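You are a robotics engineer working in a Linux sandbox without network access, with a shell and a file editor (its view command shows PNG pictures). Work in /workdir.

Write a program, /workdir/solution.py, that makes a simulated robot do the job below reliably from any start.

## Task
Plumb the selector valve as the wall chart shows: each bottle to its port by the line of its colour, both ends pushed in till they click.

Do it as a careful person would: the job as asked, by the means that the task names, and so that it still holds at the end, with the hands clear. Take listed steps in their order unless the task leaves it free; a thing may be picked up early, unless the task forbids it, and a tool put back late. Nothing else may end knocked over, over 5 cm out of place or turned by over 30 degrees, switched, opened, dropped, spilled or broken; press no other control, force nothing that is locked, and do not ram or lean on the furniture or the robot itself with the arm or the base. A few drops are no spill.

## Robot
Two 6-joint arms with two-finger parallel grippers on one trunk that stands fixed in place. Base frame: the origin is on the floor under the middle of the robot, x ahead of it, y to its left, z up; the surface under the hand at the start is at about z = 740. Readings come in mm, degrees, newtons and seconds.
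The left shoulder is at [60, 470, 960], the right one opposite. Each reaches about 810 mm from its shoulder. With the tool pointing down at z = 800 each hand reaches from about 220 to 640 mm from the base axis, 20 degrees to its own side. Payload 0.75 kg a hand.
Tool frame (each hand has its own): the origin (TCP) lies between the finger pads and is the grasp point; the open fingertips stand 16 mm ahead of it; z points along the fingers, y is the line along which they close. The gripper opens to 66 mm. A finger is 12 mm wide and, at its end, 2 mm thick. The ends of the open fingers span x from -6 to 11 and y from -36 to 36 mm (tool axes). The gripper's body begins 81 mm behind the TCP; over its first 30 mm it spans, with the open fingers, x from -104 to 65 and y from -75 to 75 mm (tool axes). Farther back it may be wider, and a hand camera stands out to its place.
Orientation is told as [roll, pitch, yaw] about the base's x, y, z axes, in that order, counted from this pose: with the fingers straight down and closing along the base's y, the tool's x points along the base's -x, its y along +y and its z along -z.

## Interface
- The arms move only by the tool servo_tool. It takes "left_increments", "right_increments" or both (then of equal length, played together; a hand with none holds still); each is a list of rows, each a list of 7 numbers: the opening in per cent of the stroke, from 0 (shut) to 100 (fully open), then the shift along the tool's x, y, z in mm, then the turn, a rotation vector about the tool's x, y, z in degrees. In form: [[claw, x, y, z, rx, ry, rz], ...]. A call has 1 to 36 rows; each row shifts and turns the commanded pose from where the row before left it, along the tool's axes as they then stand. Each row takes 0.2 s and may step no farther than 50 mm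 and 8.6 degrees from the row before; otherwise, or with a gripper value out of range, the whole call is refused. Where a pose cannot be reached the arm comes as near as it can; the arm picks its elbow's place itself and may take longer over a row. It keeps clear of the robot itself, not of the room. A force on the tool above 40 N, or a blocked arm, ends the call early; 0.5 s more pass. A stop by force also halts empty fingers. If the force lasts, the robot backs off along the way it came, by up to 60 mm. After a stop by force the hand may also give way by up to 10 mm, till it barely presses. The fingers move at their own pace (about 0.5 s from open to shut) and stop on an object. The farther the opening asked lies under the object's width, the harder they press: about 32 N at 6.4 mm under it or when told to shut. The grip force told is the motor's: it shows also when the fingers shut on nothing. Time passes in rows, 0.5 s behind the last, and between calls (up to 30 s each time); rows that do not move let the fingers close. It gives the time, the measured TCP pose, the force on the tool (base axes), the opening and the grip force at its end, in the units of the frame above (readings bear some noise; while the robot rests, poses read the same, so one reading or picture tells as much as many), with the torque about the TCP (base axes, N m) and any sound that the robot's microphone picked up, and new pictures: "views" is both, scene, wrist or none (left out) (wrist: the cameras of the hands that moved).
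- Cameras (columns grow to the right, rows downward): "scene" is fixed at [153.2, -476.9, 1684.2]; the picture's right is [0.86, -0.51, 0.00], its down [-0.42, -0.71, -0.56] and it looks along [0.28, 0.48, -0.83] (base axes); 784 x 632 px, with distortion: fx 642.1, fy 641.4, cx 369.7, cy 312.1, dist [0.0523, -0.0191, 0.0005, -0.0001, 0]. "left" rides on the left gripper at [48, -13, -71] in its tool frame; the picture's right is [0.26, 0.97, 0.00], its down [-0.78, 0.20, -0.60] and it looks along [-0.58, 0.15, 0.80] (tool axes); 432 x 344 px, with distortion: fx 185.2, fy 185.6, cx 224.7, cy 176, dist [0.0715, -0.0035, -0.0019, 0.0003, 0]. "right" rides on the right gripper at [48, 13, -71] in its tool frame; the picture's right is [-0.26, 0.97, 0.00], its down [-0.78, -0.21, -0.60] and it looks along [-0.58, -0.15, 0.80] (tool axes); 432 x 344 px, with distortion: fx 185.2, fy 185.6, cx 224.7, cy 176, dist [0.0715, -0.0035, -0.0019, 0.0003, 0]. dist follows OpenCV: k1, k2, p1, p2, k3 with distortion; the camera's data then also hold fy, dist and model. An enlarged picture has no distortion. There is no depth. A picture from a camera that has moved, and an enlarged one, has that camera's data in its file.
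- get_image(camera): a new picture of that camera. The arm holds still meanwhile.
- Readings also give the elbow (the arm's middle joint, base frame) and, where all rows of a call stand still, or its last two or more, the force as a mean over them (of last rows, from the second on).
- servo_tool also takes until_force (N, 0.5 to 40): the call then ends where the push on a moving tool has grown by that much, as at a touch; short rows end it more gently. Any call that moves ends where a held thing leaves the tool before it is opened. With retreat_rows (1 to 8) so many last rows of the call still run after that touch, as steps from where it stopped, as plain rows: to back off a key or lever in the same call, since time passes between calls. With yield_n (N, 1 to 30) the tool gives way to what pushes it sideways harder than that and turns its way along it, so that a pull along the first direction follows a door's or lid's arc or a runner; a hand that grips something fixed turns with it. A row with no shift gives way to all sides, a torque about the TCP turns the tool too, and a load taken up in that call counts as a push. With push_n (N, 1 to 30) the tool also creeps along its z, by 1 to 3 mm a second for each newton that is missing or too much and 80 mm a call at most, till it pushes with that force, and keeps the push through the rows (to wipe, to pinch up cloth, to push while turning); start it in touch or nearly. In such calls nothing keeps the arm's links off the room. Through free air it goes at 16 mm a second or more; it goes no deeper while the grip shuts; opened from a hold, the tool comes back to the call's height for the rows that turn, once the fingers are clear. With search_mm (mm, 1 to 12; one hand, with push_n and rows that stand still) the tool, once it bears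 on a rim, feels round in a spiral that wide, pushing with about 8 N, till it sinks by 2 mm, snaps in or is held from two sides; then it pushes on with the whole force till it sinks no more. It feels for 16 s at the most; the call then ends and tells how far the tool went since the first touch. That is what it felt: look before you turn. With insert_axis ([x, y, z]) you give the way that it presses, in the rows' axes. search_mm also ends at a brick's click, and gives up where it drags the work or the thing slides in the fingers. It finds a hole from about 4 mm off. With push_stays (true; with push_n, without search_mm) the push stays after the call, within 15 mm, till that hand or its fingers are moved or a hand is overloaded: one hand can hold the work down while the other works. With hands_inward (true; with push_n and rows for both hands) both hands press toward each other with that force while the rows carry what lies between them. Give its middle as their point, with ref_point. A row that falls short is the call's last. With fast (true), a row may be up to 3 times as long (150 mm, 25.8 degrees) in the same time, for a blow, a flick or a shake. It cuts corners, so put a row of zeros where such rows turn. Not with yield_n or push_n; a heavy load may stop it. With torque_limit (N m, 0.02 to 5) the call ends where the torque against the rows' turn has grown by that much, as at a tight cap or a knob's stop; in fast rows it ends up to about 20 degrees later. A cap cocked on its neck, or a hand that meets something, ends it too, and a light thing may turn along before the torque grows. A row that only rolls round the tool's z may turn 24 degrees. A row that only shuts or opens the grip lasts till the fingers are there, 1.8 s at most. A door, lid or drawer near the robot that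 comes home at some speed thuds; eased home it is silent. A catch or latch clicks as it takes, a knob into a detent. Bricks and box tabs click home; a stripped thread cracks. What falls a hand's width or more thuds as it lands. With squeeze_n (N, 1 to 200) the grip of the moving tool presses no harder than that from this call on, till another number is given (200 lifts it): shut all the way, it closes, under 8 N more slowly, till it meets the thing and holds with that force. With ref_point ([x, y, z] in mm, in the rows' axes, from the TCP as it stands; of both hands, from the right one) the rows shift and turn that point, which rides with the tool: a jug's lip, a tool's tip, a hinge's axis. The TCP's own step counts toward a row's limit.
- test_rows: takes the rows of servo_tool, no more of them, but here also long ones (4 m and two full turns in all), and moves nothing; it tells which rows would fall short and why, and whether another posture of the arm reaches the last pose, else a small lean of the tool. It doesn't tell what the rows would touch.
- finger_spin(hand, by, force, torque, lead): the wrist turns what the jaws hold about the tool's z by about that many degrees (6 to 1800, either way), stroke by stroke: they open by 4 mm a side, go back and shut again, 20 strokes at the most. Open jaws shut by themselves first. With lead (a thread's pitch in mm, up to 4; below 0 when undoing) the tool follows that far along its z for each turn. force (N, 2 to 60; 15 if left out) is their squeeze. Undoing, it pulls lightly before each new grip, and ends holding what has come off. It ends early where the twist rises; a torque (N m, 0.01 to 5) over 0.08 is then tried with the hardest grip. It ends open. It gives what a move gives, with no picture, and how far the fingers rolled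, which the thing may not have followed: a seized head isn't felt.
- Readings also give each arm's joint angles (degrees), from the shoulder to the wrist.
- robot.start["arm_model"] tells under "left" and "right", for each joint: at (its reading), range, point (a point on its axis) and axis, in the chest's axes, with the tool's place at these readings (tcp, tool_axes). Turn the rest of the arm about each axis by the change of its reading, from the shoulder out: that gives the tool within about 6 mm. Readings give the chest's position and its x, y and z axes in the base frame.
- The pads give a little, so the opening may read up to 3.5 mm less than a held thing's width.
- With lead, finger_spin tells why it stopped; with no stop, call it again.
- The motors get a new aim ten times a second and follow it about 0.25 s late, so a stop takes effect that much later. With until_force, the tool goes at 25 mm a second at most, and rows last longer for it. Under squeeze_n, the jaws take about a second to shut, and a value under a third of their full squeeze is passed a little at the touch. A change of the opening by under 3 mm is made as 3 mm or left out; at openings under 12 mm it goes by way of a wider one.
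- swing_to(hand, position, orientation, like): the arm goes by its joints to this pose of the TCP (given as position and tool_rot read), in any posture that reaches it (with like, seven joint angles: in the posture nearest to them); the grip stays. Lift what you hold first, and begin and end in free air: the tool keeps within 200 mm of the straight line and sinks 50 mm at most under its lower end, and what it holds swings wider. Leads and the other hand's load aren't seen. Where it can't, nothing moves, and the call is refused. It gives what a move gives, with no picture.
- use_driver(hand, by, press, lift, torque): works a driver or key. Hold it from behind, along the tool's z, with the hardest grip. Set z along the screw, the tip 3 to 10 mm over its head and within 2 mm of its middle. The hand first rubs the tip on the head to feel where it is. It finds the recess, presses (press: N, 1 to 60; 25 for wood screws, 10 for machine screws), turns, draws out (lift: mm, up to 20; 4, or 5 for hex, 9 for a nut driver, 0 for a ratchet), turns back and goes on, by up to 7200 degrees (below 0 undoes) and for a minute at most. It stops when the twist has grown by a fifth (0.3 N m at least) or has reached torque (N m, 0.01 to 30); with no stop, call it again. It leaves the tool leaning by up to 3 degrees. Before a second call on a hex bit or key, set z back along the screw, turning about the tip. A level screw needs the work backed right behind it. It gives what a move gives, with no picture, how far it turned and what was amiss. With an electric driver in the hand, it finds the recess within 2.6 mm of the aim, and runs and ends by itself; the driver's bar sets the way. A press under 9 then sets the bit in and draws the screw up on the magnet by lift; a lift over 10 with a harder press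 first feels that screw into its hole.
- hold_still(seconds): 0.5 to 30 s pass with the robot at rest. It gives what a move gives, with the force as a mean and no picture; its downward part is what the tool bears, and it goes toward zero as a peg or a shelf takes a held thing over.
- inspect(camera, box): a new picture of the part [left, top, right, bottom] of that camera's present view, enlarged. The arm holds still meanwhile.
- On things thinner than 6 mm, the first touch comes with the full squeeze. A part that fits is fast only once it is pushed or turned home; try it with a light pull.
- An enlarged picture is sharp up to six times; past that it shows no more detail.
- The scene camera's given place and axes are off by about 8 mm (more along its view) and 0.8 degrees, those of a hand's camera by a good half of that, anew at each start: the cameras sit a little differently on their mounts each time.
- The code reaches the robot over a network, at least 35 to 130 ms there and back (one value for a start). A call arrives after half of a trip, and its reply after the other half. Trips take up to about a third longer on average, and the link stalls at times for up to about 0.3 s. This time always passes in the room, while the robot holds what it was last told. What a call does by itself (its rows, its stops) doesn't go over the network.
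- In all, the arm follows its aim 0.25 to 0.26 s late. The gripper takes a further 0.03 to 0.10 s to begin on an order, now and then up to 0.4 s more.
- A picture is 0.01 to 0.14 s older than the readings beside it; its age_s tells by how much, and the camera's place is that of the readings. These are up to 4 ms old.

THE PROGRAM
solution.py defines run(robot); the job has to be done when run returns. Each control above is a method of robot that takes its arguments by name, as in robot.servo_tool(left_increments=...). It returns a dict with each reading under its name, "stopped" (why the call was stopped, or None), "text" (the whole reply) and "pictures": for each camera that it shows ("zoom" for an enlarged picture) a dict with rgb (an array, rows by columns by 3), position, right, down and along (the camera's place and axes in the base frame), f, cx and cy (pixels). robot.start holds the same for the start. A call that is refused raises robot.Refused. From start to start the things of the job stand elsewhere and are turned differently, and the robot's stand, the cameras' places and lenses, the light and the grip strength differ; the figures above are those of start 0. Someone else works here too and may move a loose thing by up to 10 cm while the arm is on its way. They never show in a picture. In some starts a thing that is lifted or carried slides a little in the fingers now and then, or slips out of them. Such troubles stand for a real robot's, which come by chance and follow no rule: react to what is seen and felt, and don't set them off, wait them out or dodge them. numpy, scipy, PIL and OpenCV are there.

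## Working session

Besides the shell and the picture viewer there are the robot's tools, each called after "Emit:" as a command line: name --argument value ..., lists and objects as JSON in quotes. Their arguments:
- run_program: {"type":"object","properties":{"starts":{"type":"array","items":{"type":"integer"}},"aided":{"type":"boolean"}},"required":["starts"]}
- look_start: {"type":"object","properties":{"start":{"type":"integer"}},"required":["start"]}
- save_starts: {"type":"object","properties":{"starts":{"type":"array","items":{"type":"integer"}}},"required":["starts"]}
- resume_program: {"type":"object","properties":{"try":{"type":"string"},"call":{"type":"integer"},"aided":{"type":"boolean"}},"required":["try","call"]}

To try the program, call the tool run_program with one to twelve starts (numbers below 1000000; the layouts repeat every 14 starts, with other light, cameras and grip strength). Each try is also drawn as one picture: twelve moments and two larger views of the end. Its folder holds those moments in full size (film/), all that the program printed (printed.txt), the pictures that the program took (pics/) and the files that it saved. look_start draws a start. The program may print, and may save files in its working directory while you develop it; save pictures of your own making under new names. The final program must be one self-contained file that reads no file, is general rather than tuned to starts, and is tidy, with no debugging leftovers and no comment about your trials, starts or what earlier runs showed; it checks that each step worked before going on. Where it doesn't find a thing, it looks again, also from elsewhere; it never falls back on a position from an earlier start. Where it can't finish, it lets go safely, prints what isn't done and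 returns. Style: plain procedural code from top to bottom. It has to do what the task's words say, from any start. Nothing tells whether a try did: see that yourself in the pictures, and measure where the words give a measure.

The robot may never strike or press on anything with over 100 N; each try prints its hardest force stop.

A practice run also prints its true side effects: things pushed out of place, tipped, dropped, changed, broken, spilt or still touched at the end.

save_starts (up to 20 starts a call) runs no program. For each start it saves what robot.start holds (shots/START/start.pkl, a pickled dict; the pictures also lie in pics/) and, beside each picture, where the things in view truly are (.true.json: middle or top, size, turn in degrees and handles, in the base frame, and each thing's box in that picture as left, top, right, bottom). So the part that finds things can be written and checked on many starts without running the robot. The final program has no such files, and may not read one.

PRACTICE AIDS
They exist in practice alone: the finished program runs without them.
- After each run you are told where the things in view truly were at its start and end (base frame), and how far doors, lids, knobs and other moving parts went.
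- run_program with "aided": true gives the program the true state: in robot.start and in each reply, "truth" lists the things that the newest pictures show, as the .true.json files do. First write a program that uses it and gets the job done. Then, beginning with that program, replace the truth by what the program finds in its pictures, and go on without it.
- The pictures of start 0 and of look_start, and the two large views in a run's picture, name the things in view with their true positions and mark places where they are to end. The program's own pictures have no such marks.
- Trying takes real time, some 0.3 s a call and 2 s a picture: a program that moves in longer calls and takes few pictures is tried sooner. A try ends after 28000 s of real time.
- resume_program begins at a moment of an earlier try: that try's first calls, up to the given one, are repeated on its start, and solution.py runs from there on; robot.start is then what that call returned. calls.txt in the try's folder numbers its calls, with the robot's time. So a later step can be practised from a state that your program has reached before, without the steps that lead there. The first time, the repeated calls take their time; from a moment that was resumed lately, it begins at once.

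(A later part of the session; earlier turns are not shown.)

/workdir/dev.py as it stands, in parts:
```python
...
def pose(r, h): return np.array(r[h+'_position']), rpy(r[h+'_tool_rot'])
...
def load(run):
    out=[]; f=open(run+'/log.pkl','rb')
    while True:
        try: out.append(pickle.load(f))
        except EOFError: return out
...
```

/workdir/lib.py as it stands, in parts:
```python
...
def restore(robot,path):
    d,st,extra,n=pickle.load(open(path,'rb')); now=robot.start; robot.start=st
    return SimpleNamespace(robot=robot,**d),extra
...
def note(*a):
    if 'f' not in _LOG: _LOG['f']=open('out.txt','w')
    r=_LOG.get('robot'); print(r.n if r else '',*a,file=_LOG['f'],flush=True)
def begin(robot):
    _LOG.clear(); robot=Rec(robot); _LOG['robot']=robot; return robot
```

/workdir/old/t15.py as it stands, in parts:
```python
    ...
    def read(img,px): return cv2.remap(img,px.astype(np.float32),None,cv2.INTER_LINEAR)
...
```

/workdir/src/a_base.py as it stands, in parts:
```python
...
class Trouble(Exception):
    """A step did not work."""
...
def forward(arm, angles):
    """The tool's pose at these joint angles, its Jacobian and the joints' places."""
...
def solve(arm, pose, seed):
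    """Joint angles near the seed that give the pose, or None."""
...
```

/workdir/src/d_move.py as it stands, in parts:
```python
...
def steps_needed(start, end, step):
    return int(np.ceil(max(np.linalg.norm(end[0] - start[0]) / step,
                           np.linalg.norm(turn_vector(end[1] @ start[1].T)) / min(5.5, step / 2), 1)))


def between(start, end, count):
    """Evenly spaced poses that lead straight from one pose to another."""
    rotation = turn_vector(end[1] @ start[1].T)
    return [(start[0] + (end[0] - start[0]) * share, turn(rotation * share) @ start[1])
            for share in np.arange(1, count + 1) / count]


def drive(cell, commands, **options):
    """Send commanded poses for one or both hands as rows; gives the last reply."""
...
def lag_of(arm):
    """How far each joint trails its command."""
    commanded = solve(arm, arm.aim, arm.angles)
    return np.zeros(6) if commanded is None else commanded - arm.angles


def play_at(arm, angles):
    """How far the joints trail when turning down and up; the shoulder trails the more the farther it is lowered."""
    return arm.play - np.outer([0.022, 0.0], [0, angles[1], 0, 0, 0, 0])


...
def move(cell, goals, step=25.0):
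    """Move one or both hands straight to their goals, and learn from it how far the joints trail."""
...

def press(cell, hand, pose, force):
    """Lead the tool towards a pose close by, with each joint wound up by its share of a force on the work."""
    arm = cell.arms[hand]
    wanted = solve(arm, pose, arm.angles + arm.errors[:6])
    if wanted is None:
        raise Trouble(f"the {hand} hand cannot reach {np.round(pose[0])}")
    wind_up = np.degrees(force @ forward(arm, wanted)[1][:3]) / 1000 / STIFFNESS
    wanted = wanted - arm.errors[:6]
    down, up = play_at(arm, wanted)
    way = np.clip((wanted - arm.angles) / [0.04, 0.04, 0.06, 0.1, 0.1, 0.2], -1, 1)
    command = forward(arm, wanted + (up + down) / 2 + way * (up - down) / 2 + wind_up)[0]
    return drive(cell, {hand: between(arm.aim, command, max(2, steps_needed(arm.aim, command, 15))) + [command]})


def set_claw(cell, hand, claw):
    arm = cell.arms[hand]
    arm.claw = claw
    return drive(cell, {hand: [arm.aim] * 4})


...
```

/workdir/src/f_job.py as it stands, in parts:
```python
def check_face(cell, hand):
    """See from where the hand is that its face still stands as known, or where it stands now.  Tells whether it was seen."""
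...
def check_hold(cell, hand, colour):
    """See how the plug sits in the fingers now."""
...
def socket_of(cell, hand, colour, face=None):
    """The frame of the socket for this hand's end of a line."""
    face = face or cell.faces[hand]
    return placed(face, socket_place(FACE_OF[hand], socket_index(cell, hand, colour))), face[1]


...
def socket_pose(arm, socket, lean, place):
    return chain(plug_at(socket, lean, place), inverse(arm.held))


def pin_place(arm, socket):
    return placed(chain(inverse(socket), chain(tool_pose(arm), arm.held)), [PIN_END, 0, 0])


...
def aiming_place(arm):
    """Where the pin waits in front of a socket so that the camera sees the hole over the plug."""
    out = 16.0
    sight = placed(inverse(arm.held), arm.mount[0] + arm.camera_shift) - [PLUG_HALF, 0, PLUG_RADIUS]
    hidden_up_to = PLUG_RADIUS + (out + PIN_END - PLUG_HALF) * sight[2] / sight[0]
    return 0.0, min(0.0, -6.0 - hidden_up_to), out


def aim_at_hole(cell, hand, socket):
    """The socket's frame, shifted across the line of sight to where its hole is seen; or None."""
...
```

View /workdir/view/m.png

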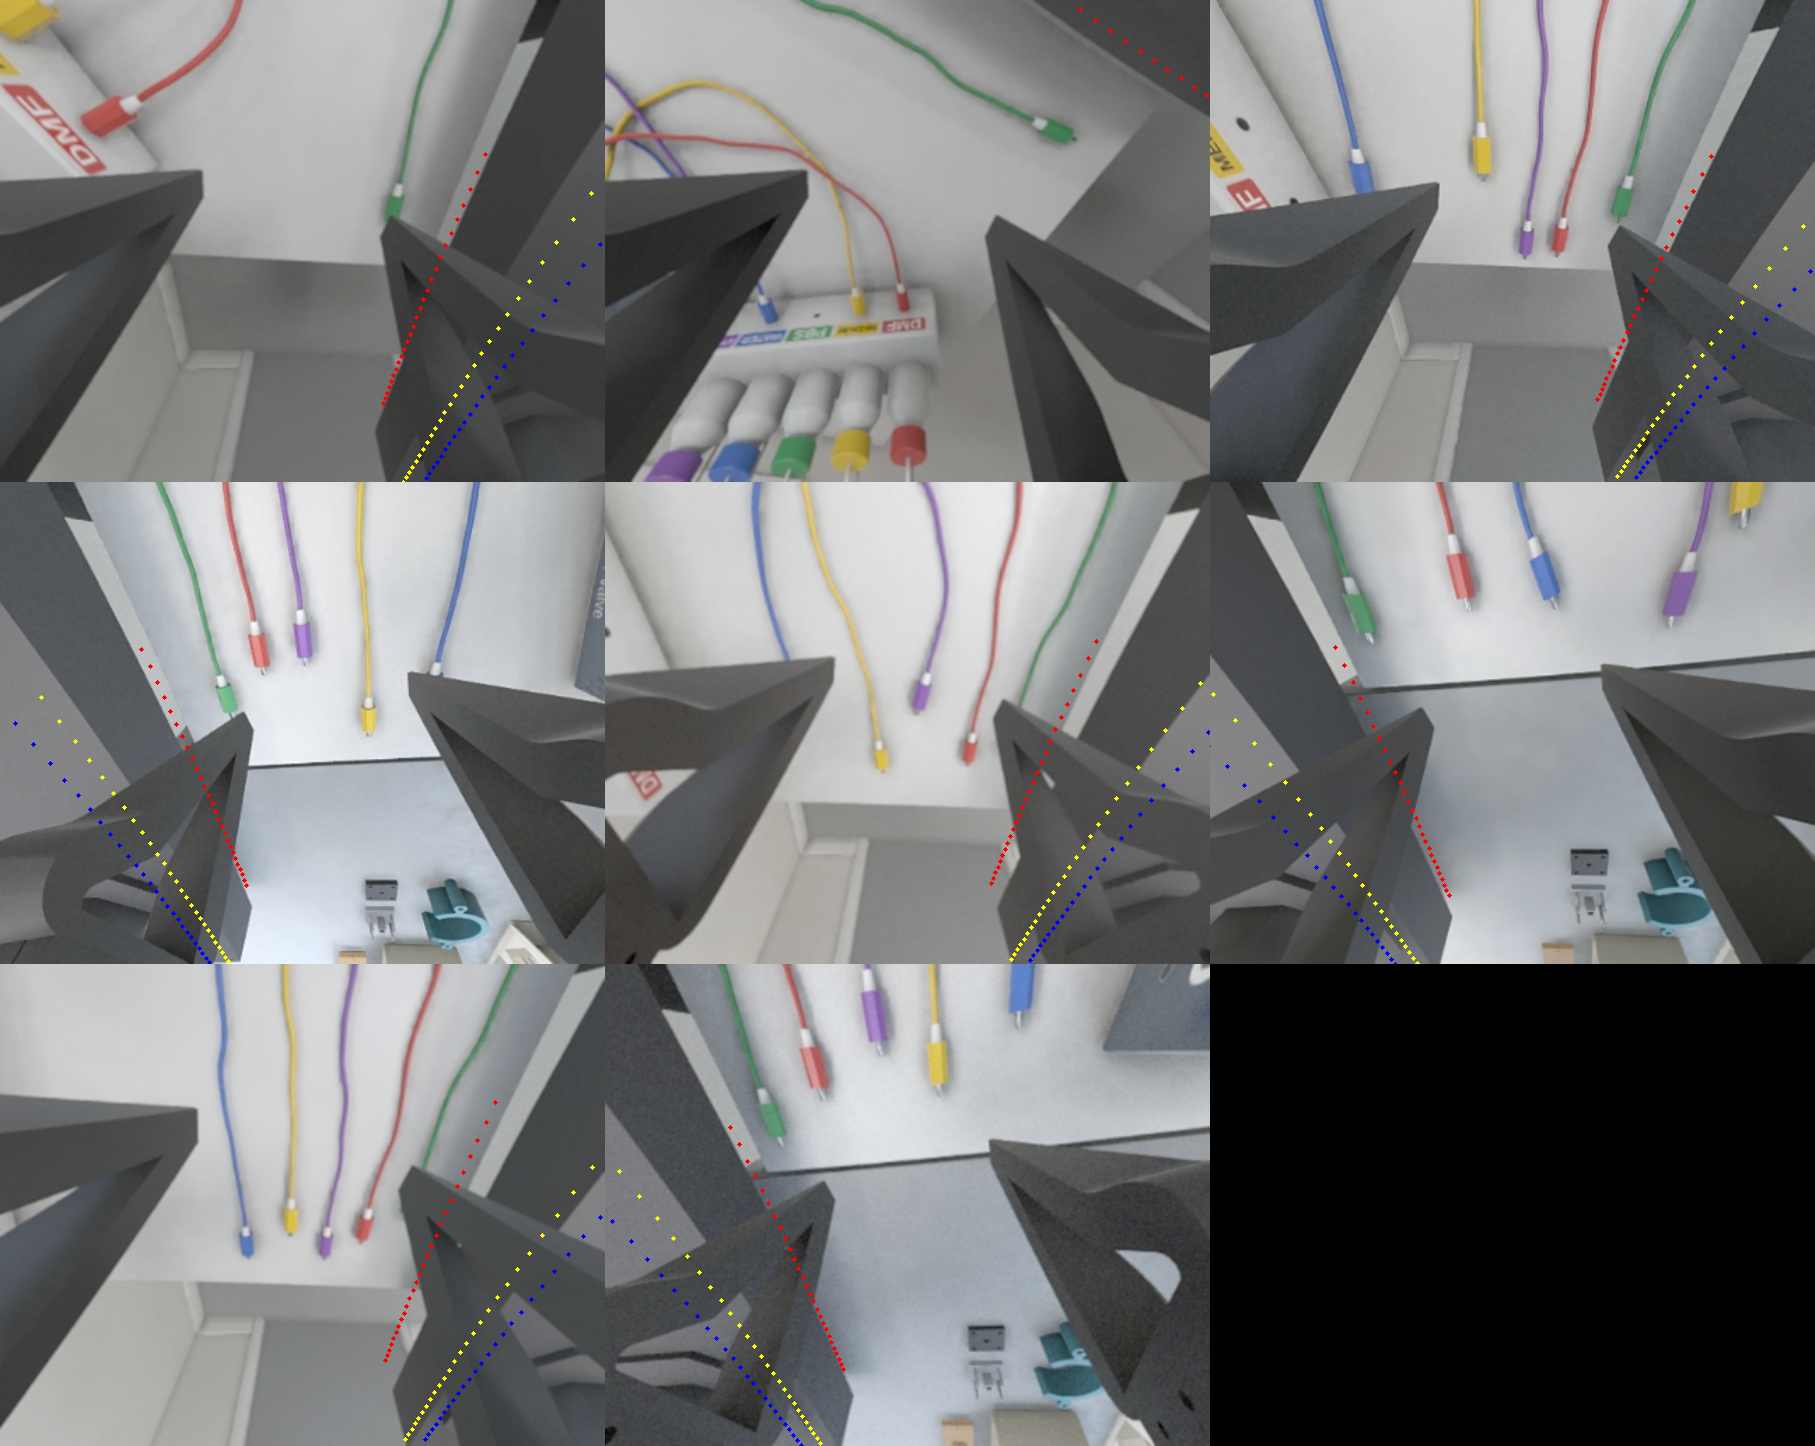

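```bash
cd /workdir && cat > exp.py <<'E'
import lib
from lib import *
def setup(robot,path):
    robot=begin(robot); cell,ex=restore(robot,path); return cell,ex
def pushlog(cell,hand,socket,lean,force,down=0,lead=1.0,tag=''):
    arm=cell.arms[hand]; p=pin_place(arm,socket)
    r=press(cell,hand,socket_pose(arm,socket,lean,(0,0,p[2]-lead)),-force*socket[1][:,2]-down*UP)
    note(tag,force,down,pin_place(arm,socket),'F',arm.force@socket[1],'lag',lag_of(arm),r['stopped'],r.get('heard'))
    return r
def valve_truth(cell):
    r=cell.robot.get_image(camera='scene')
    note([(t['name'],t['centre'],t['yaw']) for t in r['truth'] if 'valve' in t['name'] or 'blue conn' in t['name']])
E
cat > solution.py <<'E'
import sys; sys.path.insert(0,'/workdir')
from exp import *
def run(robot):
    cell,ex=setup(robot,'/workdir/runs/023_start1/ck_pre_71.pkl'); h='right'; s=ex['socket']; lean=ex['lean']; a=cell.arms[h]
    for f in (0,0,2,4,6): pushlog(cell,h,s,lean,f,0,1.5)
    for f,d in ((6,4),(6,8),(8,8),(10,8),(12,8),(14,8),(16,8),(18,8)):
        r=pushlog(cell,h,s,lean,f,d)
        if r.get('heard') or pin_place(a,s)[2]<-10: break
    pushlog(cell,h,s,lean,0,0,0)
    check_hold(cell,h,'blue'); note(pin_place(a,s))
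E
```

```text
(no output)
```

Emit:
resume_program --try "runs/023_start1" --call 115 --aided true

```text
start 1: the program ran to its end; ended at 162 s after 9 calls; force stops 0; side effects: ln blue line b is still touched; picture: runs/024_start1/film.png
truly, at the start (base frame, mm): green line middle [223.0, -7.0, 743.0]; green connector middle [222.0, 234.0, 747.0], turned -4.0 degrees; green connector middle [225.0, -248.0, 747.0], turned -8.0 degrees; red line middle [269.0, 35.0, 743.0]; red connector middle [273.0, 276.0, 747.0], turned -13.0 degrees; red connector middle [266.0, -205.0, 747.0], turned -6.0 degrees; purple line middle [305.0, 41.0, 743.0]; purple connector middle [306.0, 281.0, 747.0], turned -7.0 degrees; purple connector middle [305.0, -200.0, 747.0], turned -5.0 degrees; yellow line middle [354.0, -39.0, 743.0]; yellow connector middle [348.0, 201.0, 747.0], turned -5.0 degrees; yellow connector middle [361.0, -280.0, 747.0], turned -5.0 degrees; blue line middle [431.0, -12.0, 743.0]; blue connector middle [446.0, 229.0, 747.0], turned -9.0 degrees; blue connector middle [416.0, -252.0, 747.0], turned -11.0 degrees; bottle station middle [544.0, 148.0, 826.0], turned -81.0 degrees
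truly, at the end (base frame, mm): green line middle [223.0, -7.0, 743.0]; green connector middle [222.0, 234.0, 747.0], turned -4.0 degrees; green connector middle [225.0, -248.0, 747.0], turned -8.0 degrees; red line middle [269.0, 35.0, 743.0]; red connector middle [273.0, 276.0, 747.0], turned -13.0 degrees; red connector middle [266.0, -205.0, 747.0], turned -6.0 degrees; purple line middle [305.0, 41.0, 743.0]; purple connector middle [306.0, 281.0, 747.0], turned -7.0 degrees; purple connector middle [305.0, -200.0, 747.0], turned -5.0 degrees; yellow line middle [349.0, -39.0, 743.0]; yellow connector middle [348.0, 201.0, 747.0], turned 1.0 degrees; yellow connector middle [361.0, -280.0, 747.0], turned 3.0 degrees; blue line middle [404.0, -90.0, 755.0]; blue connector middle [483.0, 87.0, 779.0], turned -40.0 degrees; blue connector middle [508.0, -237.0, 779.0], turned 139.0 degrees; selector valve middle [549.0, -137.0, 797.0], turned -75.0 degrees
```

```bash
cd /workdir && cat runs/024_start1/out.txt
```

```text
1  0 0 [-0.6   0.75  1.05] F [1.86 2.4  7.42] lag [-0.03 -0.14 -0.54 -1.33 -0.24  1.38] None None
2  0 0 [-0.55  0.46  0.16] F [0.54 4.8  9.66] lag [-0.19 -0.03 -0.85 -0.63 -0.06  0.26] None None
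3  2 0 [-0.51  0.71 -1.26] F [ 0.46  4.   11.92] lag [-0.36 -0.17 -1.   -0.37 -0.68  0.09] None None
4  4 0 [-0.61  0.67 -1.82] F [ 2.19  3.1  13.61] lag [-0.49 -0.17 -1.52  0.18 -0.62 -0.61] None None
5  6 0 [-0.44  0.57 -3.85] F [ 0.99  1.3  12.26] lag [-0.36 -0.41 -1.59 -0.4  -0.4   0.08] None None
6  6 4 [-0.26  0.56 -5.66] F [ 1.5   9.3  12.71] lag [-0.37  0.28 -1.22  0.32  0.15 -0.22] None None
7  6 8 [ 0.11 -1.09 -6.33] F [-0.19 10.3   6.98] lag [-0.42  0.9  -1.01  0.85  0.32 -0.92] None snap
8  0 0 [ 0.05 -0.97 -6.17] F [-1.34 -9.4   0.37] lag [-0.06 -2.44 -0.87  0.01  0.25 -0.11] None None
9    held right [-0.37  0.49 11.31] [  -0.21 -154.27    0.21] 1.75 12.2
9 [-0.38  1.22 -6.46]
```

```bash
cd /workdir && python3 - <<'E'
import sys; sys.path.insert(0,'/workdir')
from dev import load
A=load('runs/023_start1'); B=load('runs/024_start1')
for r in (A[-1][2],B[0][2]): print(r['time_s'],r['right_position'],r['left_position'],[(t['name'],t['centre']) for t in r.get('truth',[]) if 'blue c' in t['name']])
for i,(n,kw,r) in enumerate(A):
    t=[(t['centre'],t.get('yaw'),t.get('tilt')) for t in r.get('truth',[]) if 'blue c' in t['name']]
    if i>40 and r['pictures']: print(i,n,t)
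E
sed -n '/insert left/,/insert right/p' runs/023_start1/out.txt; tail -12 runs/024_start1/calls.txt; ls runs/024_start1/film
```

```text
152.4 [494.5, -247.5, 790.6] [313.8, 195.6, 905.3] [('blue connector', [488.0, 89.0, 780.0]), ('blue connector', [499.0, -239.0, 780.0])]
152.4 [495.0, -247.8, 790.7] [313.8, 196.3, 904.7] [('blue connector', [484.0, 87.0, 779.0]), ('blue connector', [499.0, -239.0, 780.0])]
42 inspect [([465.0, 86.0, 781.0], -126.0, 89), ([424.0, -239.0, 860.0], 24.0, 89)]
43 inspect [([465.0, 86.0, 781.0], -124.0, 89), ([424.0, -239.0, 860.0], 23.0, 89)]
60 inspect [([488.0, 89.0, 780.0], -113.0, 88), ([424.0, -240.0, 862.0], -17.0, 90)]
61 inspect [([488.0, 89.0, 780.0], -113.0, 88), ([424.0, -240.0, 862.0], -19.0, 90)]
64 inspect [([488.0, 89.0, 780.0], -112.0, 89), ([460.0, -248.0, 883.0], 88.0, 88)]
65 inspect [([488.0, 89.0, 780.0], -112.0, 89), ([460.0, -248.0, 883.0], 88.0, 88)]
68 inspect [([488.0, 89.0, 780.0], -111.0, 89), ([488.0, -244.0, 779.0], 85.0, 88)]
69 inspect [([488.0, 89.0, 780.0], -111.0, 89), ([488.0, -244.0, 779.0], 85.0, 88)]
36 blue insert left
36    lean -0.0 25 [ 47.56  43.45  78.89 -32.9   41.47  78.78]
38    face left [(9, array([-0.61, -0.25, -0.11]), np.float64(0.1)), (9, array([-0.63, -0.27, -0.13]), np.float64(0.1))]
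39    held left [ 1.38  0.36 18.47] [  -1.01 -150.41    9.71] 1.62 12.2
39    lean -0.0 26 [ 47.16  42.34  81.54 -33.59  37.95  79.65]
42    held left [ 1.42  0.61 19.39] [  -0.28 -150.94    9.68] 1.64 12.2
43    hole [(0.81, array([ 0.01, -1.13]))]
46    push 0.0 [0.31 0.52 0.13] [-3.47  1.4   2.45] None None
47    push 1.5 [ 0.32  0.42 -0.39] [-2.05  1.4   4.21] None None
48    push 3.0 [ 0.09  0.32 -1.48] [-3.75  0.5   6.46] None None
49    push 4.5 [ 0.33  0.24 -2.44] [-2.04  1.7   6.55] None None
50    push 6.0 [ 0.35  0.26 -2.82] [-1.71  1.    8.74] None None
51    push 7.5 [ 0.18  0.17 -4.42] [-4.74  2.5  12.78] None None
52    push 9.0 [ 0.22 -0.1  -5.16] [-6.91  2.2  15.96] None None
53    push 10.5 [ 0.01  0.61 -9.76] [-1.63  2.   12.4 ] None snap
55    pull [-0.66  0.47 -9.28] None
60    face left [(9, array([-0.76, -0.66,  0.35]), np.float64(0.1)), (9, array([-0.73, -0.66,  0.36]), np.float64(0.1))]
61    seated? left blue [1.07 0.76 1.91] [-1.6   0.92 -1.22] 1.69
62 blue insert right
113 149.6 s inspect
114 151.2 s servo_tool
115 152.4 s servo_tool
116 153.6 s servo_tool
117 154.8 s servo_tool
118 156.1 s servo_tool
119 157.3 s servo_tool
120 158.5 s servo_tool
121 159.7 s servo_tool
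122 160.9 s servo_tool
123 162.3 s servo_tool
124 162.4 s inspect
00_58s.png
01_64s.png
02_77s.png
03_84s.png
04_96s.png
05_103s.png
06_115s.png
07_122s.png
08_137s.png
09_144s.png
10_161s.png
11_162s.png
```

```bash
cd /workdir && cat >> exp.py <<'E'
def box_truth(cell,hand):
    r=cell.robot.get_image(camera=hand)
    return [(t['name'][:5],t['centre'][:2],t['yaw']) for t in r['truth'] if 'valve' in t['name'] or 'station' in t['name'] or 'blue conn' in t['name']]
def pull_out(cell,hand,socket,lean):
    arm=cell.arms[hand]
    for f in (6,9,12,15):
        p=pin_place(arm,socket); r=press(cell,hand,socket_pose(arm,socket,lean,p+[0,0,2]),f*socket[1][:,2])
        if r.get('heard') or pin_place(arm,socket)[2]>p[2]+4: break
    note('  out at',f,r.get('heard'))
    move(cell,{hand:socket_pose(arm,socket,lean,(0,0,16))},6)
def reaim(cell,hand,colour,lean):
    arm=cell.arms[hand]; socket=socket_of(cell,hand,colour)
    move(cell,{hand:socket_pose(arm,socket,lean,LOOKOUT)},15)
    face=check_face(cell,hand) or cell.faces[hand]; cell.faces[hand]=face; socket=socket_of(cell,hand,colour,face)
    move(cell,{hand:socket_pose(arm,socket,lean,(0,30,24))},15)
    move(cell,{hand:socket_pose(arm,socket,lean,aiming_place(arm))},8)
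    check_hold(cell,hand,colour); socket=aim_at_hole(cell,hand,socket) or socket
    for out in (8,3): move(cell,{hand:socket_pose(arm,socket,lean,(0,0,out))},4)
    return socket
E
cat > solution.py <<'E'
import sys; sys.path.insert(0,'/workdir')
from exp import *
def run(robot):
    cell,ex=setup(robot,'/workdir/runs/023_start1/ck_pre_71.pkl'); h='right'; s=ex['socket']; lean=ex['lean']; a=cell.arms[h]
    for trial,down in enumerate((0,0,6,10)):
        note('TRIAL down',down)
        if trial: s=reaim(cell,h,'blue',lean)
        for f in (0,0,2,4): pushlog(cell,h,s,lean,f,0,1.5)
        clicked=False
        for f in range(6,27,2):
            r=pushlog(cell,h,s,lean,f,down)
            if r.get('heard'): note('  CLICK')
            if pin_place(a,s)[2]<-11: break
        pushlog(cell,h,s,lean,0,0,0); note(box_truth(cell,h))
        p=pin_place(a,s); s=(s[0]+s[1]@(p-[0,0,HOME]),s[1])
        pull_out(cell,h,s,lean)
E
```

```text
(no output)
```

Emit:
resume_program --try "runs/023_start1" --call 115 --aided true

```text
start 1: the program ran to its end; ended at 251 s after 81 calls; force stops 0; side effects: ln blue line b is still touched; picture: runs/025_start1/film.png
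truly, at the start (base frame, mm): green line middle [223.0, -7.0, 743.0]; green connector middle [222.0, 234.0, 747.0], turned -4.0 degrees; green connector middle [225.0, -248.0, 747.0], turned -8.0 degrees; red line middle [269.0, 35.0, 743.0]; red connector middle [273.0, 276.0, 747.0], turned -13.0 degrees; red connector middle [266.0, -205.0, 747.0], turned -6.0 degrees; purple line middle [305.0, 41.0, 743.0]; purple connector middle [306.0, 281.0, 747.0], turned -7.0 degrees; purple connector middle [305.0, -200.0, 747.0], turned -5.0 degrees; yellow line middle [354.0, -39.0, 743.0]; yellow connector middle [348.0, 201.0, 747.0], turned -5.0 degrees; yellow connector middle [361.0, -280.0, 747.0], turned -5.0 degrees; blue line middle [431.0, -12.0, 743.0]; blue connector middle [446.0, 229.0, 747.0], turned -9.0 degrees; blue connector middle [416.0, -252.0, 747.0], turned -11.0 degrees; bottle station middle [544.0, 148.0, 826.0], turned -81.0 degrees
truly, at the end (base frame, mm): green line middle [223.0, -7.0, 743.0]; green connector middle [222.0, 234.0, 747.0], turned -4.0 degrees; green connector middle [225.0, -248.0, 747.0], turned -8.0 degrees; red line middle [269.0, 35.0, 743.0]; red connector middle [273.0, 276.0, 747.0], turned -13.0 degrees; red connector middle [266.0, -205.0, 747.0], turned -6.0 degrees; purple line middle [305.0, 41.0, 743.0]; purple connector middle [306.0, 281.0, 747.0], turned -7.0 degrees; purple connector middle [305.0, -200.0, 747.0], turned -5.0 degrees; yellow line middle [349.0, -39.0, 743.0]; yellow connector middle [348.0, 201.0, 747.0], turned 1.0 degrees; yellow connector middle [361.0, -280.0, 747.0], turned 3.0 degrees; blue line middle [428.0, -102.0, 756.0]; blue connector middle [483.0, 87.0, 779.0],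 turned -39.0 degrees; blue connector middle [532.0, -250.0, 780.0], turned 121.0 degrees; selector valve middle [573.0, -134.0, 797.0], turned -62.0 degrees
```

```bash
cd /workdir && cat runs/025_start1/out.txt | cut -c1-150
```

```text
0 TRIAL down 0
1  0 0 [-0.6   0.75  1.05] F [1.86 2.4  7.42] lag [-0.03 -0.14 -0.54 -1.33 -0.24  1.38] None None
2  0 0 [-0.55  0.46  0.16] F [0.54 4.8  9.66] lag [-0.19 -0.03 -0.85 -0.63 -0.06  0.26] None None
3  2 0 [-0.51  0.71 -1.26] F [ 0.46  4.   11.92] lag [-0.36 -0.17 -1.   -0.37 -0.68  0.09] None None
4  4 0 [-0.58  0.66 -1.82] F [ 1.92  3.1  13.44] lag [-0.54 -0.19 -1.49  0.37 -0.72 -0.82] None None
5  6 0 [-0.49  0.34 -2.66] F [ 0.57  3.3  16.6 ] lag [-0.46 -0.4  -1.53 -0.69 -0.73  0.04] None None
6  8 0 [-0.4   0.64 -4.76] F [ 0.5   1.6  12.96] lag [-0.45 -0.57 -1.79 -0.32 -0.48  0.08] None None
7  10 0 [-0.31  0.85 -7.16] F [ 2.04 -0.7  16.89] lag [-0.48 -0.66 -2.06 -0.1  -0.07 -0.2 ] None snap
7   CLICK
8  12 0 [  1.09   0.9  -10.54] F [ 3.7  -0.1  18.46] lag [-0.42 -0.9  -1.99 -0.29 -0.59 -0.21] None None
9  14 0 [  3.86   2.35 -17.49] F [ 4.77 -5.6  12.85] lag [ 0.18 -1.14 -1.65 -1.41 -0.72  1.25] None None
10  0 0 [  4.1    2.25 -17.85] F [ 6.62  7.6  10.55] lag [ 0.52  0.28 -1.28  0.82  0.45 -0.82] None None
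11 [('blue ', [483.0, 87.0], -40.0), ('blue ', [521.0, -238.0], 76.0), ('selec', [555.0, -137.0], -72.0)]
13   out at 9 pop
14 TRIAL down 0
16    face right [(8, array([ 5.8 , -0.76, -5.54]), np.float64(3.5)), (8, array([ 5.79, -0.83, -5.63]), np.float64(3.6))]
16    FACE MOVED [ 518.14 -155.82  791.5 ]
19    held right [ 0.54  0.47 12.08] [   0.08 -148.05   -0.51] 1.74 12.2
20    hole [(0.89, array([-0.6 , -0.94]))]
23  0 0 [-0.39  0.65  2.83] F [0.57 4.5  8.73] lag [-0.04  0.07 -1.01 -0.66  0.39  0.38] None None
24  0 0 [-0.38  0.6   2.3 ] F [1.8  4.5  8.19] lag [-0.11  0.04 -0.95 -0.22 -0.14  0.27] None None
25  2 0 [-0.6   0.56  0.43] F [ 1.39  5.3  12.27] lag [-0.13 -0.18 -1.1  -0.24 -0.2   0.16] None None
26  4 0 [-0.37  0.66 -1.36] F [ 0.25  3.   13.79] lag [-0.22 -0.29 -1.27 -0.22 -0.15 -0.01] None None
27  6 0 [-0.24  0.65 -2.1 ] F [ 1.61  3.7  18.56] lag [-0.25 -0.33 -1.59 -0.78 -0.46  0.36] None None
28  8 0 [-0.23  0.91 -3.82] F [ 0.12  4.1  15.43] lag [-0.37 -0.55 -1.76 -0.04 -0.76 -0.53] None None
29  10 0 [ 1.19  2.22 -7.49] F [ 1.04  0.   12.36] lag [-0.25 -0.67 -1.78  0.52 -0.71 -0.78] None None
30  12 0 [  2.72   2.47 -12.51] F [ 3.7  -0.9  15.15] lag [ 0.04 -0.9  -1.73  0.13 -0.8  -0.52] None None
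31  0 0 [  3.     2.47 -12.86] F [3.35 7.6  9.23] lag [ 0.35  0.23 -1.15  1.51  0.37 -1.86] None None
32 [('blue ', [483.0, 87.0], -40.0), ('blue ', [528.0, -240.0], 69.0), ('selec', [561.0, -136.0], -69.0)]
33   out at 6 None
34 TRIAL down 6
36    face right [(8, array([ 4.04, -0.03, -5.66]), np.float64(2.9)), (8, array([ 4.03, -0.09, -5.72]), np.float64(3.0))]
36    FACE MOVED [ 524.85 -157.83  791.42]
39    held right [-0.71  0.   12.33] [  -0.03 -146.34   -0.85] 1.74 12.2
40    hole [(0.94, array([-0.53, -0.22]))]
43  0 0 [0.2  0.36 1.81] F [1.1  2.4  6.77] lag [ 0.03 -0.22 -0.76 -0.47 -0.15  0.13] None None
44  0 0 [-0.05  0.21  0.76] F [0.51 3.3  8.8 ] lag [-0.09 -0.07 -0.96 -1.21 -0.31  1.07] None None
45  2 0 [ 0.32  0.38 -1.37] F [1.22 2.9  9.19] lag [ 0.11 -0.31 -1.12  0.87 -0.25 -0.87] None None
46  4 0 [ 0.    0.06 -2.75] F [-0.01  5.4  14.5 ] lag [-0.26 -0.39 -1.29 -0.51 -0.48  0.37] None None
47  6 6 [ 0.26 -2.46 -3.53] F [ 0.22 11.6  13.09] lag [-0.16  0.32 -0.94  0.14 -0.12 -0.25] None None
48  8 6 [ 0.18 -2.6  -3.38] F [ 2.   -1.8  11.32] lag [ 0.09 -1.89 -1.36 -0.36 -0.15 -0.01] None None
49  10 6 [ 0.19 -2.4  -3.6 ] F [ 1.95 -2.8  10.33] lag [-0.04 -2.03 -0.87 -0.36 -0.89  0.23] None None
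50  12 6 [ 0.49 -2.01 -4.54] F [ 1.33 -4.3   8.37] lag [-0.18 -2.16 -0.96 -0.72 -0.91  0.66] None None
51  14 6 [ 1.68  1.74 -8.45] F [ 3.84 -7.2   9.36] lag [ 0.1  -2.11 -1.69  0.86 -0.76 -1.15] None None
52  16 6 [  3.53   1.84 -14.93] F [ 5.86  5.9  17.89] lag [ 0.44 -0.31 -1.52  0.11 -0.44 -0.26] None None
53  0 0 [  3.69   1.66 -15.08] F [ 3.39  8.7  12.4 ] lag [ 0.47  0.06 -1.01  0.79  0.05 -1.02] None None
54 [('blue ', [483.0, 87.0], -40.0), ('blue ', [540.0, -240.0], 91.0), ('selec', [567.0, -135.0], -65.0)]
55   out at 6 None
56 TRIAL down 10
58    face right [(9, array([ 3.75,  0.07, -6.31]), np.float64(3.1)), (9, array([ 3.71, -0.01, -6.43]), np.float64(3.2))]
58    FACE MOVED [ 532.19 -158.93  791.41]
61    held right [ 0.23  0.33 12.2 ] [   0.21 -149.77   -0.83] 1.73 12.2
62    hole [(0.92, array([-0.39, -0.08]))]
65  0 0 [-0.13 -0.05  1.93] F [ 0.74  4.5  10.13] lag [ 0.22 -0.1  -1.   -0.55  0.04  0.5 ] None None
66  0 0 [-0.06 -0.1   0.37] F [0.1  3.4  8.63] lag [ 0.12 -0.18 -0.99  0.16 -0.31 -0.15] None None
67  2 0 [-0.43  0.13 -1.64] F [ 1.13  4.1  15.27] lag [-0.13 -0.34 -0.96 -0.36 -0.71  0.34] None None
68  4 0 [-0.32 -0.06 -3.06] F [-0.65  4.7  19.62] lag [-0.01 -0.4  -1.35 -1.27 -0.95  1.2 ] None None
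69  6 10 [ 0.19 -5.81 -3.8 ] F [ 1.21 14.    6.94] lag [ 0.14  0.66  0.11  0.41 -0.08 -0.55] None None
70  8 10 [ 0.06 -5.98 -3.57] F [-1.2  -3.5  -5.06] lag [-0.06 -1.62  0.16 -0.26 -0.02  0.22] None None
71  10 10 [ 0.06 -5.88 -3.4 ] F [-0.13 -3.3  -1.38] lag [ 0.09 -1.74 -0.06  0.35 -0.86 -0.45] None None
72  12 10 [-0.07 -6.08 -3.6 ] F [-0.36  0.1   2.7 ] lag [-0.01 -1.88 -0.42 -0.43 -0.6   0.54] None None
73  14 10 [ 0.04 -5.97 -3.56] F [-0.25 -2.9   6.05] lag [ 0.24 -1.95 -0.73 -0.48 -0.28  0.77] None None
74  16 10 [-0.05 -5.87 -3.56] F [-0.14 -4.6   6.54] lag [ 0.13 -2.07 -0.94  0.18 -0.6  -0.32] None None
75  18 10 [ 0.44 -5.05 -4.16] F [ 0.6  -3.7   8.75] lag [ 0.03 -2.11 -1.23 -0.29 -0.83  0.31] None None
76  20 10 [ 2.44 -0.84 -9.35] F [ 3.05 -4.6   9.65] lag [ 0.39 -2.23 -1.57  0.35 -0.82 -0.56] None None
77  22 10 [  3.68  -0.1  -15.42] F [ 2.27  7.3  21.4 ] lag [ 0.54 -0.04 -2.08  0.95 -0.52 -1.09] None None
78  0 0 [  3.8    0.16 -15.43] F [3.32 2.2  2.84] lag [ 0.58 -0.11 -1.11  0.17  0.43 -0.09] None None
79 [('blue ', [483.0, 87.0], -39.0), ('blue ', [553.0, -240.0], 121.0), ('selec', [573.0, -134.0], -62.0)]
80   out at 6 None
```

```bash
cd /workdir && python3 - <<'E'
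p='src/d_move.py'; s=open(p).read()
old=s[s.index("def press("):s.index("def set_claw(")]
new='''def pressing(arm, pose, force):
    """The command for a pose close by, with each joint wound up by its share of a force on the work."""
    wanted = solve(arm, pose, arm.angles + arm.errors[:6])
    if wanted is None:
        raise Trouble(f"the {arm.hand} hand cannot reach {np.round(pose[0])}")
    wind_up = np.degrees(force @ forward(arm, wanted)[1][:3]) / 1000 / STIFFNESS
    wanted = wanted - arm.errors[:6]
    down, up = play_at(arm, wanted)
    way = np.clip((wanted - arm.angles) / [0.04, 0.04, 0.06, 0.1, 0.1, 0.2], -1, 1)
    return forward(arm, wanted + (up + down) / 2 + way * (up - down) / 2 + wind_up)[0]


def press(cell, hand, pose, force):
    arm = cell.arms[hand]
    command = pressing(arm, pose, force)
    return drive(cell, {hand: between(arm.aim, command, max(2, steps_needed(arm.aim, command, 15))) + [command]})


'''
s=s.replace(old,new); open(p,'w').write(s)
E
cat >> exp.py <<'E'
def jab(cell,hand,socket,lean,stroke,force=12,back=True):
    arm=cell.arms[hand]; p=pin_place(arm,socket); n=-socket[1][:,2]
    go=pressing(arm,socket_pose(arm,socket,lean,p-[0,0,stroke]),force*n); rest=pressing(arm,socket_pose(arm,socket,lean,p-[0,0,5]),0*n)
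    r=drive(cell,{hand:[go,rest,rest] if back else [go,go]},fast=True)
    note('  JAB',stroke,p,'->',pin_place(arm,socket),'F',arm.force@socket[1],r['stopped'],r.get('heard'))
    return r
E
cat > solution.py <<'E'
import sys; sys.path.insert(0,'/workdir')
from exp import *
def run(robot):
    cell,ex=setup(robot,'/workdir/runs/023_start1/ck_pre_71.pkl'); h='right'; s=ex['socket']; lean=ex['lean']; a=cell.arms[h]
    for trial,stroke in enumerate((5,5,8,8,12,12,18)):
        note('TRIAL',stroke)
        if trial: s=reaim(cell,h,'blue',lean)
        for f in (0,0,2,3): pushlog(cell,h,s,lean,f,0,1.5)
        jab(cell,h,s,lean,stroke)
        note(box_truth(cell,h))
        p=pin_place(a,s); s=(s[0]+s[1]@(p-[0,0,HOME]),s[1])
        pull_out(cell,h,s,lean)
E
```

```text
(no output)
```

Emit:
resume_program --try "runs/023_start1" --call 115 --aided true

```text
start 1: the program ran to its end; ended at 285 s after 110 calls; force stops 0; side effects: ln blue line b is still touched; picture: runs/026_start1/film.png
truly, at the start (base frame, mm): green line middle [223.0, -7.0, 743.0]; green connector middle [222.0, 234.0, 747.0], turned -4.0 degrees; green connector middle [225.0, -248.0, 747.0], turned -8.0 degrees; red line middle [269.0, 35.0, 743.0]; red connector middle [273.0, 276.0, 747.0], turned -13.0 degrees; red connector middle [266.0, -205.0, 747.0], turned -6.0 degrees; purple line middle [305.0, 41.0, 743.0]; purple connector middle [306.0, 281.0, 747.0], turned -7.0 degrees; purple connector middle [305.0, -200.0, 747.0], turned -5.0 degrees; yellow line middle [354.0, -39.0, 743.0]; yellow connector middle [348.0, 201.0, 747.0], turned -5.0 degrees; yellow connector middle [361.0, -280.0, 747.0], turned -5.0 degrees; blue line middle [431.0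, -12.0, 743.0]; blue connector middle [446.0, 229.0, 747.0], turned -9.0 degrees; blue connector middle [416.0, -252.0, 747.0], turned -11.0 degrees; bottle station middle [544.0, 148.0, 826.0], turned -81.0 degrees
truly, at the end (base frame, mm): green line middle [223.0, -7.0, 743.0]; green connector middle [222.0, 234.0, 747.0], turned -4.0 degrees; green connector middle [225.0, -248.0, 747.0], turned -8.0 degrees; red line middle [269.0, 35.0, 743.0]; red connector middle [273.0, 276.0, 747.0], turned -13.0 degrees; red connector middle [266.0, -205.0, 747.0], turned -6.0 degrees; purple line middle [305.0, 41.0, 743.0]; purple connector middle [306.0, 281.0, 747.0], turned -7.0 degrees; purple connector middle [305.0, -200.0, 747.0], turned -5.0 degrees; yellow line middle [349.0, -39.0, 743.0]; yellow connector middle [348.0, 201.0, 747.0], turned 1.0 degrees; yellow connector middle [361.0, -280.0, 747.0], turned 3.0 degrees; blue line middle [400.0, -92.0, 755.0]; blue connector middle [483.0, 87.0, 779.0], turned -39.0 degrees; blue connector middle [494.0, -243.0, 781.0], turned 127.0 degrees; selector valve middle [553.0, -136.0, 797.0], turned -73.0 degrees
```

```bash
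cd /workdir && cat runs/026_start1/out.txt | grep -v "  0 0 \|  2 0 \|hole\|MOVED" | cut -c1-150
```

```text
0 TRIAL 5
4  3 0 [-0.61  0.67 -1.82] F [ 1.44  4.4  12.9 ] lag [-0.45 -0.12 -1.39  0.21 -0.55 -0.61] None None
5   JAB 5 [-0.61  0.67 -1.82] -> [-0.33  0.37 -6.78] F [0.72 5.3  5.88] None snap
6 [('blue ', [483.0, 87.0], -40.0), ('blue ', [509.0, -237.0], 100.0), ('selec', [549.0, -137.0], -75.0)]
8   out at 9 pop
9 TRIAL 5
11    face right [(8, array([ 0.93, -1.02,  0.6 ]), np.float64(0.3)), (8, array([ 0.91, -1.06,  0.56]), np.float64(0.3))]
14    held right [-0.8  0.5 12. ] [   0.04 -150.7    -0.5 ] 1.73 12.2
21  3 0 [-0.1  -0.5  -1.31] F [0.19 0.7  8.64] lag [-0.38 -0.23 -1.56  0.36 -0.14 -0.93] None None
22   JAB 5 [-0.1  -0.5  -1.31] -> [ 0.02 -0.31 -5.91] F [-0.49  2.6   3.8 ] None None
23 [('blue ', [483.0, 87.0], -40.0), ('blue ', [507.0, -237.0], 111.0), ('selec', [549.0, -137.0], -75.0)]
24   out at 6 None
25 TRIAL 8
27    face right [(8, array([ 0.  ,  0.05, -0.05]), np.float64(0.4)), (8, array([-0.02, -0.01, -0.12]), np.float64(0.4))]
30    held right [-0.44  0.31 11.66] [  -0.03 -152.99   -0.02] 1.75 12.2
37  3 0 [-0.18 -0.33 -0.83] F [ 1.58  1.9  10.04] lag [-0.28 -0.08 -1.53 -0.01  0.1  -0.45] None None
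38   JAB 8 [-0.18 -0.33 -0.83] -> [ 0.05  0.08 -7.49] F [1.65 4.   5.5 ] None snap
39 [('blue ', [483.0, 87.0], -40.0), ('blue ', [509.0, -237.0], 107.0), ('selec', [549.0, -137.0], -75.0)]
41   out at 9 pop
42 TRIAL 8
44    face right [(8, array([ 0.2 , -0.06,  0.06]), np.float64(0.4)), (8, array([ 0.18, -0.1 ,  0.02]), np.float64(0.5))]
47    held right [-0.36  0.27 11.19] [  -0.16 -157.4    -0.84] 1.79 12.2
54  3 0 [-0.18 -0.05 -1.86] F [ 1.19  0.9  10.35] lag [-0.11 -0.18 -1.36 -0.14 -0.48 -0.38] None None
55   JAB 8 [-0.18 -0.05 -1.86] -> [-0.06  0.12 -7.92] F [-0.62  3.8   0.77] None snap
56 [('blue ', [483.0, 87.0], -40.0), ('blue ', [510.0, -237.0], 112.0), ('selec', [549.0, -137.0], -75.0)]
58   out at 9 pop
59 TRIAL 12
61    face right [(7, array([-0.14, -0.28, -0.21]), np.float64(0.5)), (7, array([-0.16, -0.3 , -0.23]), np.float64(0.6))]
64    held right [ 0.09  0.57 10.69] [  -0.08 -159.19   -1.38] 1.79 12.2
71  3 0 [-0.1   0.66 -2.01] F [-0.51  3.   12.07] lag [-0.36 -0.22 -0.87 -0.46 -0.97 -0.03] None None
72   JAB 12 [-0.1   0.66 -2.01] -> [ 0.7   0.35 -9.37] F [-0.91  6.9   0.69] None snap
73 [('blue ', [483.0, 87.0], -40.0), ('blue ', [512.0, -237.0], 111.0), ('selec', [550.0, -137.0], -74.0)]
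75   out at 9 pop
76 TRIAL 12
78    face right [(7, array([ 0.31,  0.37, -1.01]), np.float64(1.1)), (7, array([ 0.3 ,  0.34, -1.05]), np.float64(1.2))]
81    held right [ 0.21  0.61 10.01] [  -0.4  -160.46   -1.46] 1.77 12.2
88  3 0 [-0.45  0.43 -1.08] F [ 0.54  2.6  11.63] lag [-0.26 -0.21 -1.25  0.08 -0.12 -0.01] None None
89   JAB 12 [-0.45  0.43 -1.08] -> [-0.21  0.13 -8.75] F [1.06 8.5  2.25] None snap
90 [('blue ', [483.0, 87.0], -39.0), ('blue ', [512.0, -237.0], 124.0), ('selec', [550.0, -137.0], -74.0)]
92   out at 9 pop
93 TRIAL 18
95    face right [(8, array([ 0.25,  0.15, -0.12]), np.float64(1.3)), (8, array([ 0.24,  0.12, -0.15]), np.float64(1.3))]
98    held right [-0.44  0.2  10.55] [  -0.21 -163.42   -0.06] 1.78 12.2
105  3 0 [ 0.19  0.13 -2.58] F [ 1.89  0.6  10.43] lag [-0.06 -0.26 -1.39 -0.44 -0.06 -0.06] None None
106   JAB 18 [ 0.19  0.13 -2.58] -> [  1.43  -0.9  -14.33] F [-1.33  5.9  -3.56] None snap
107 [('blue ', [483.0, 87.0], -39.0), ('blue ', [517.0, -237.0], 129.0), ('selec', [553.0, -136.0], -73.0)]
109   out at 9 pop
```

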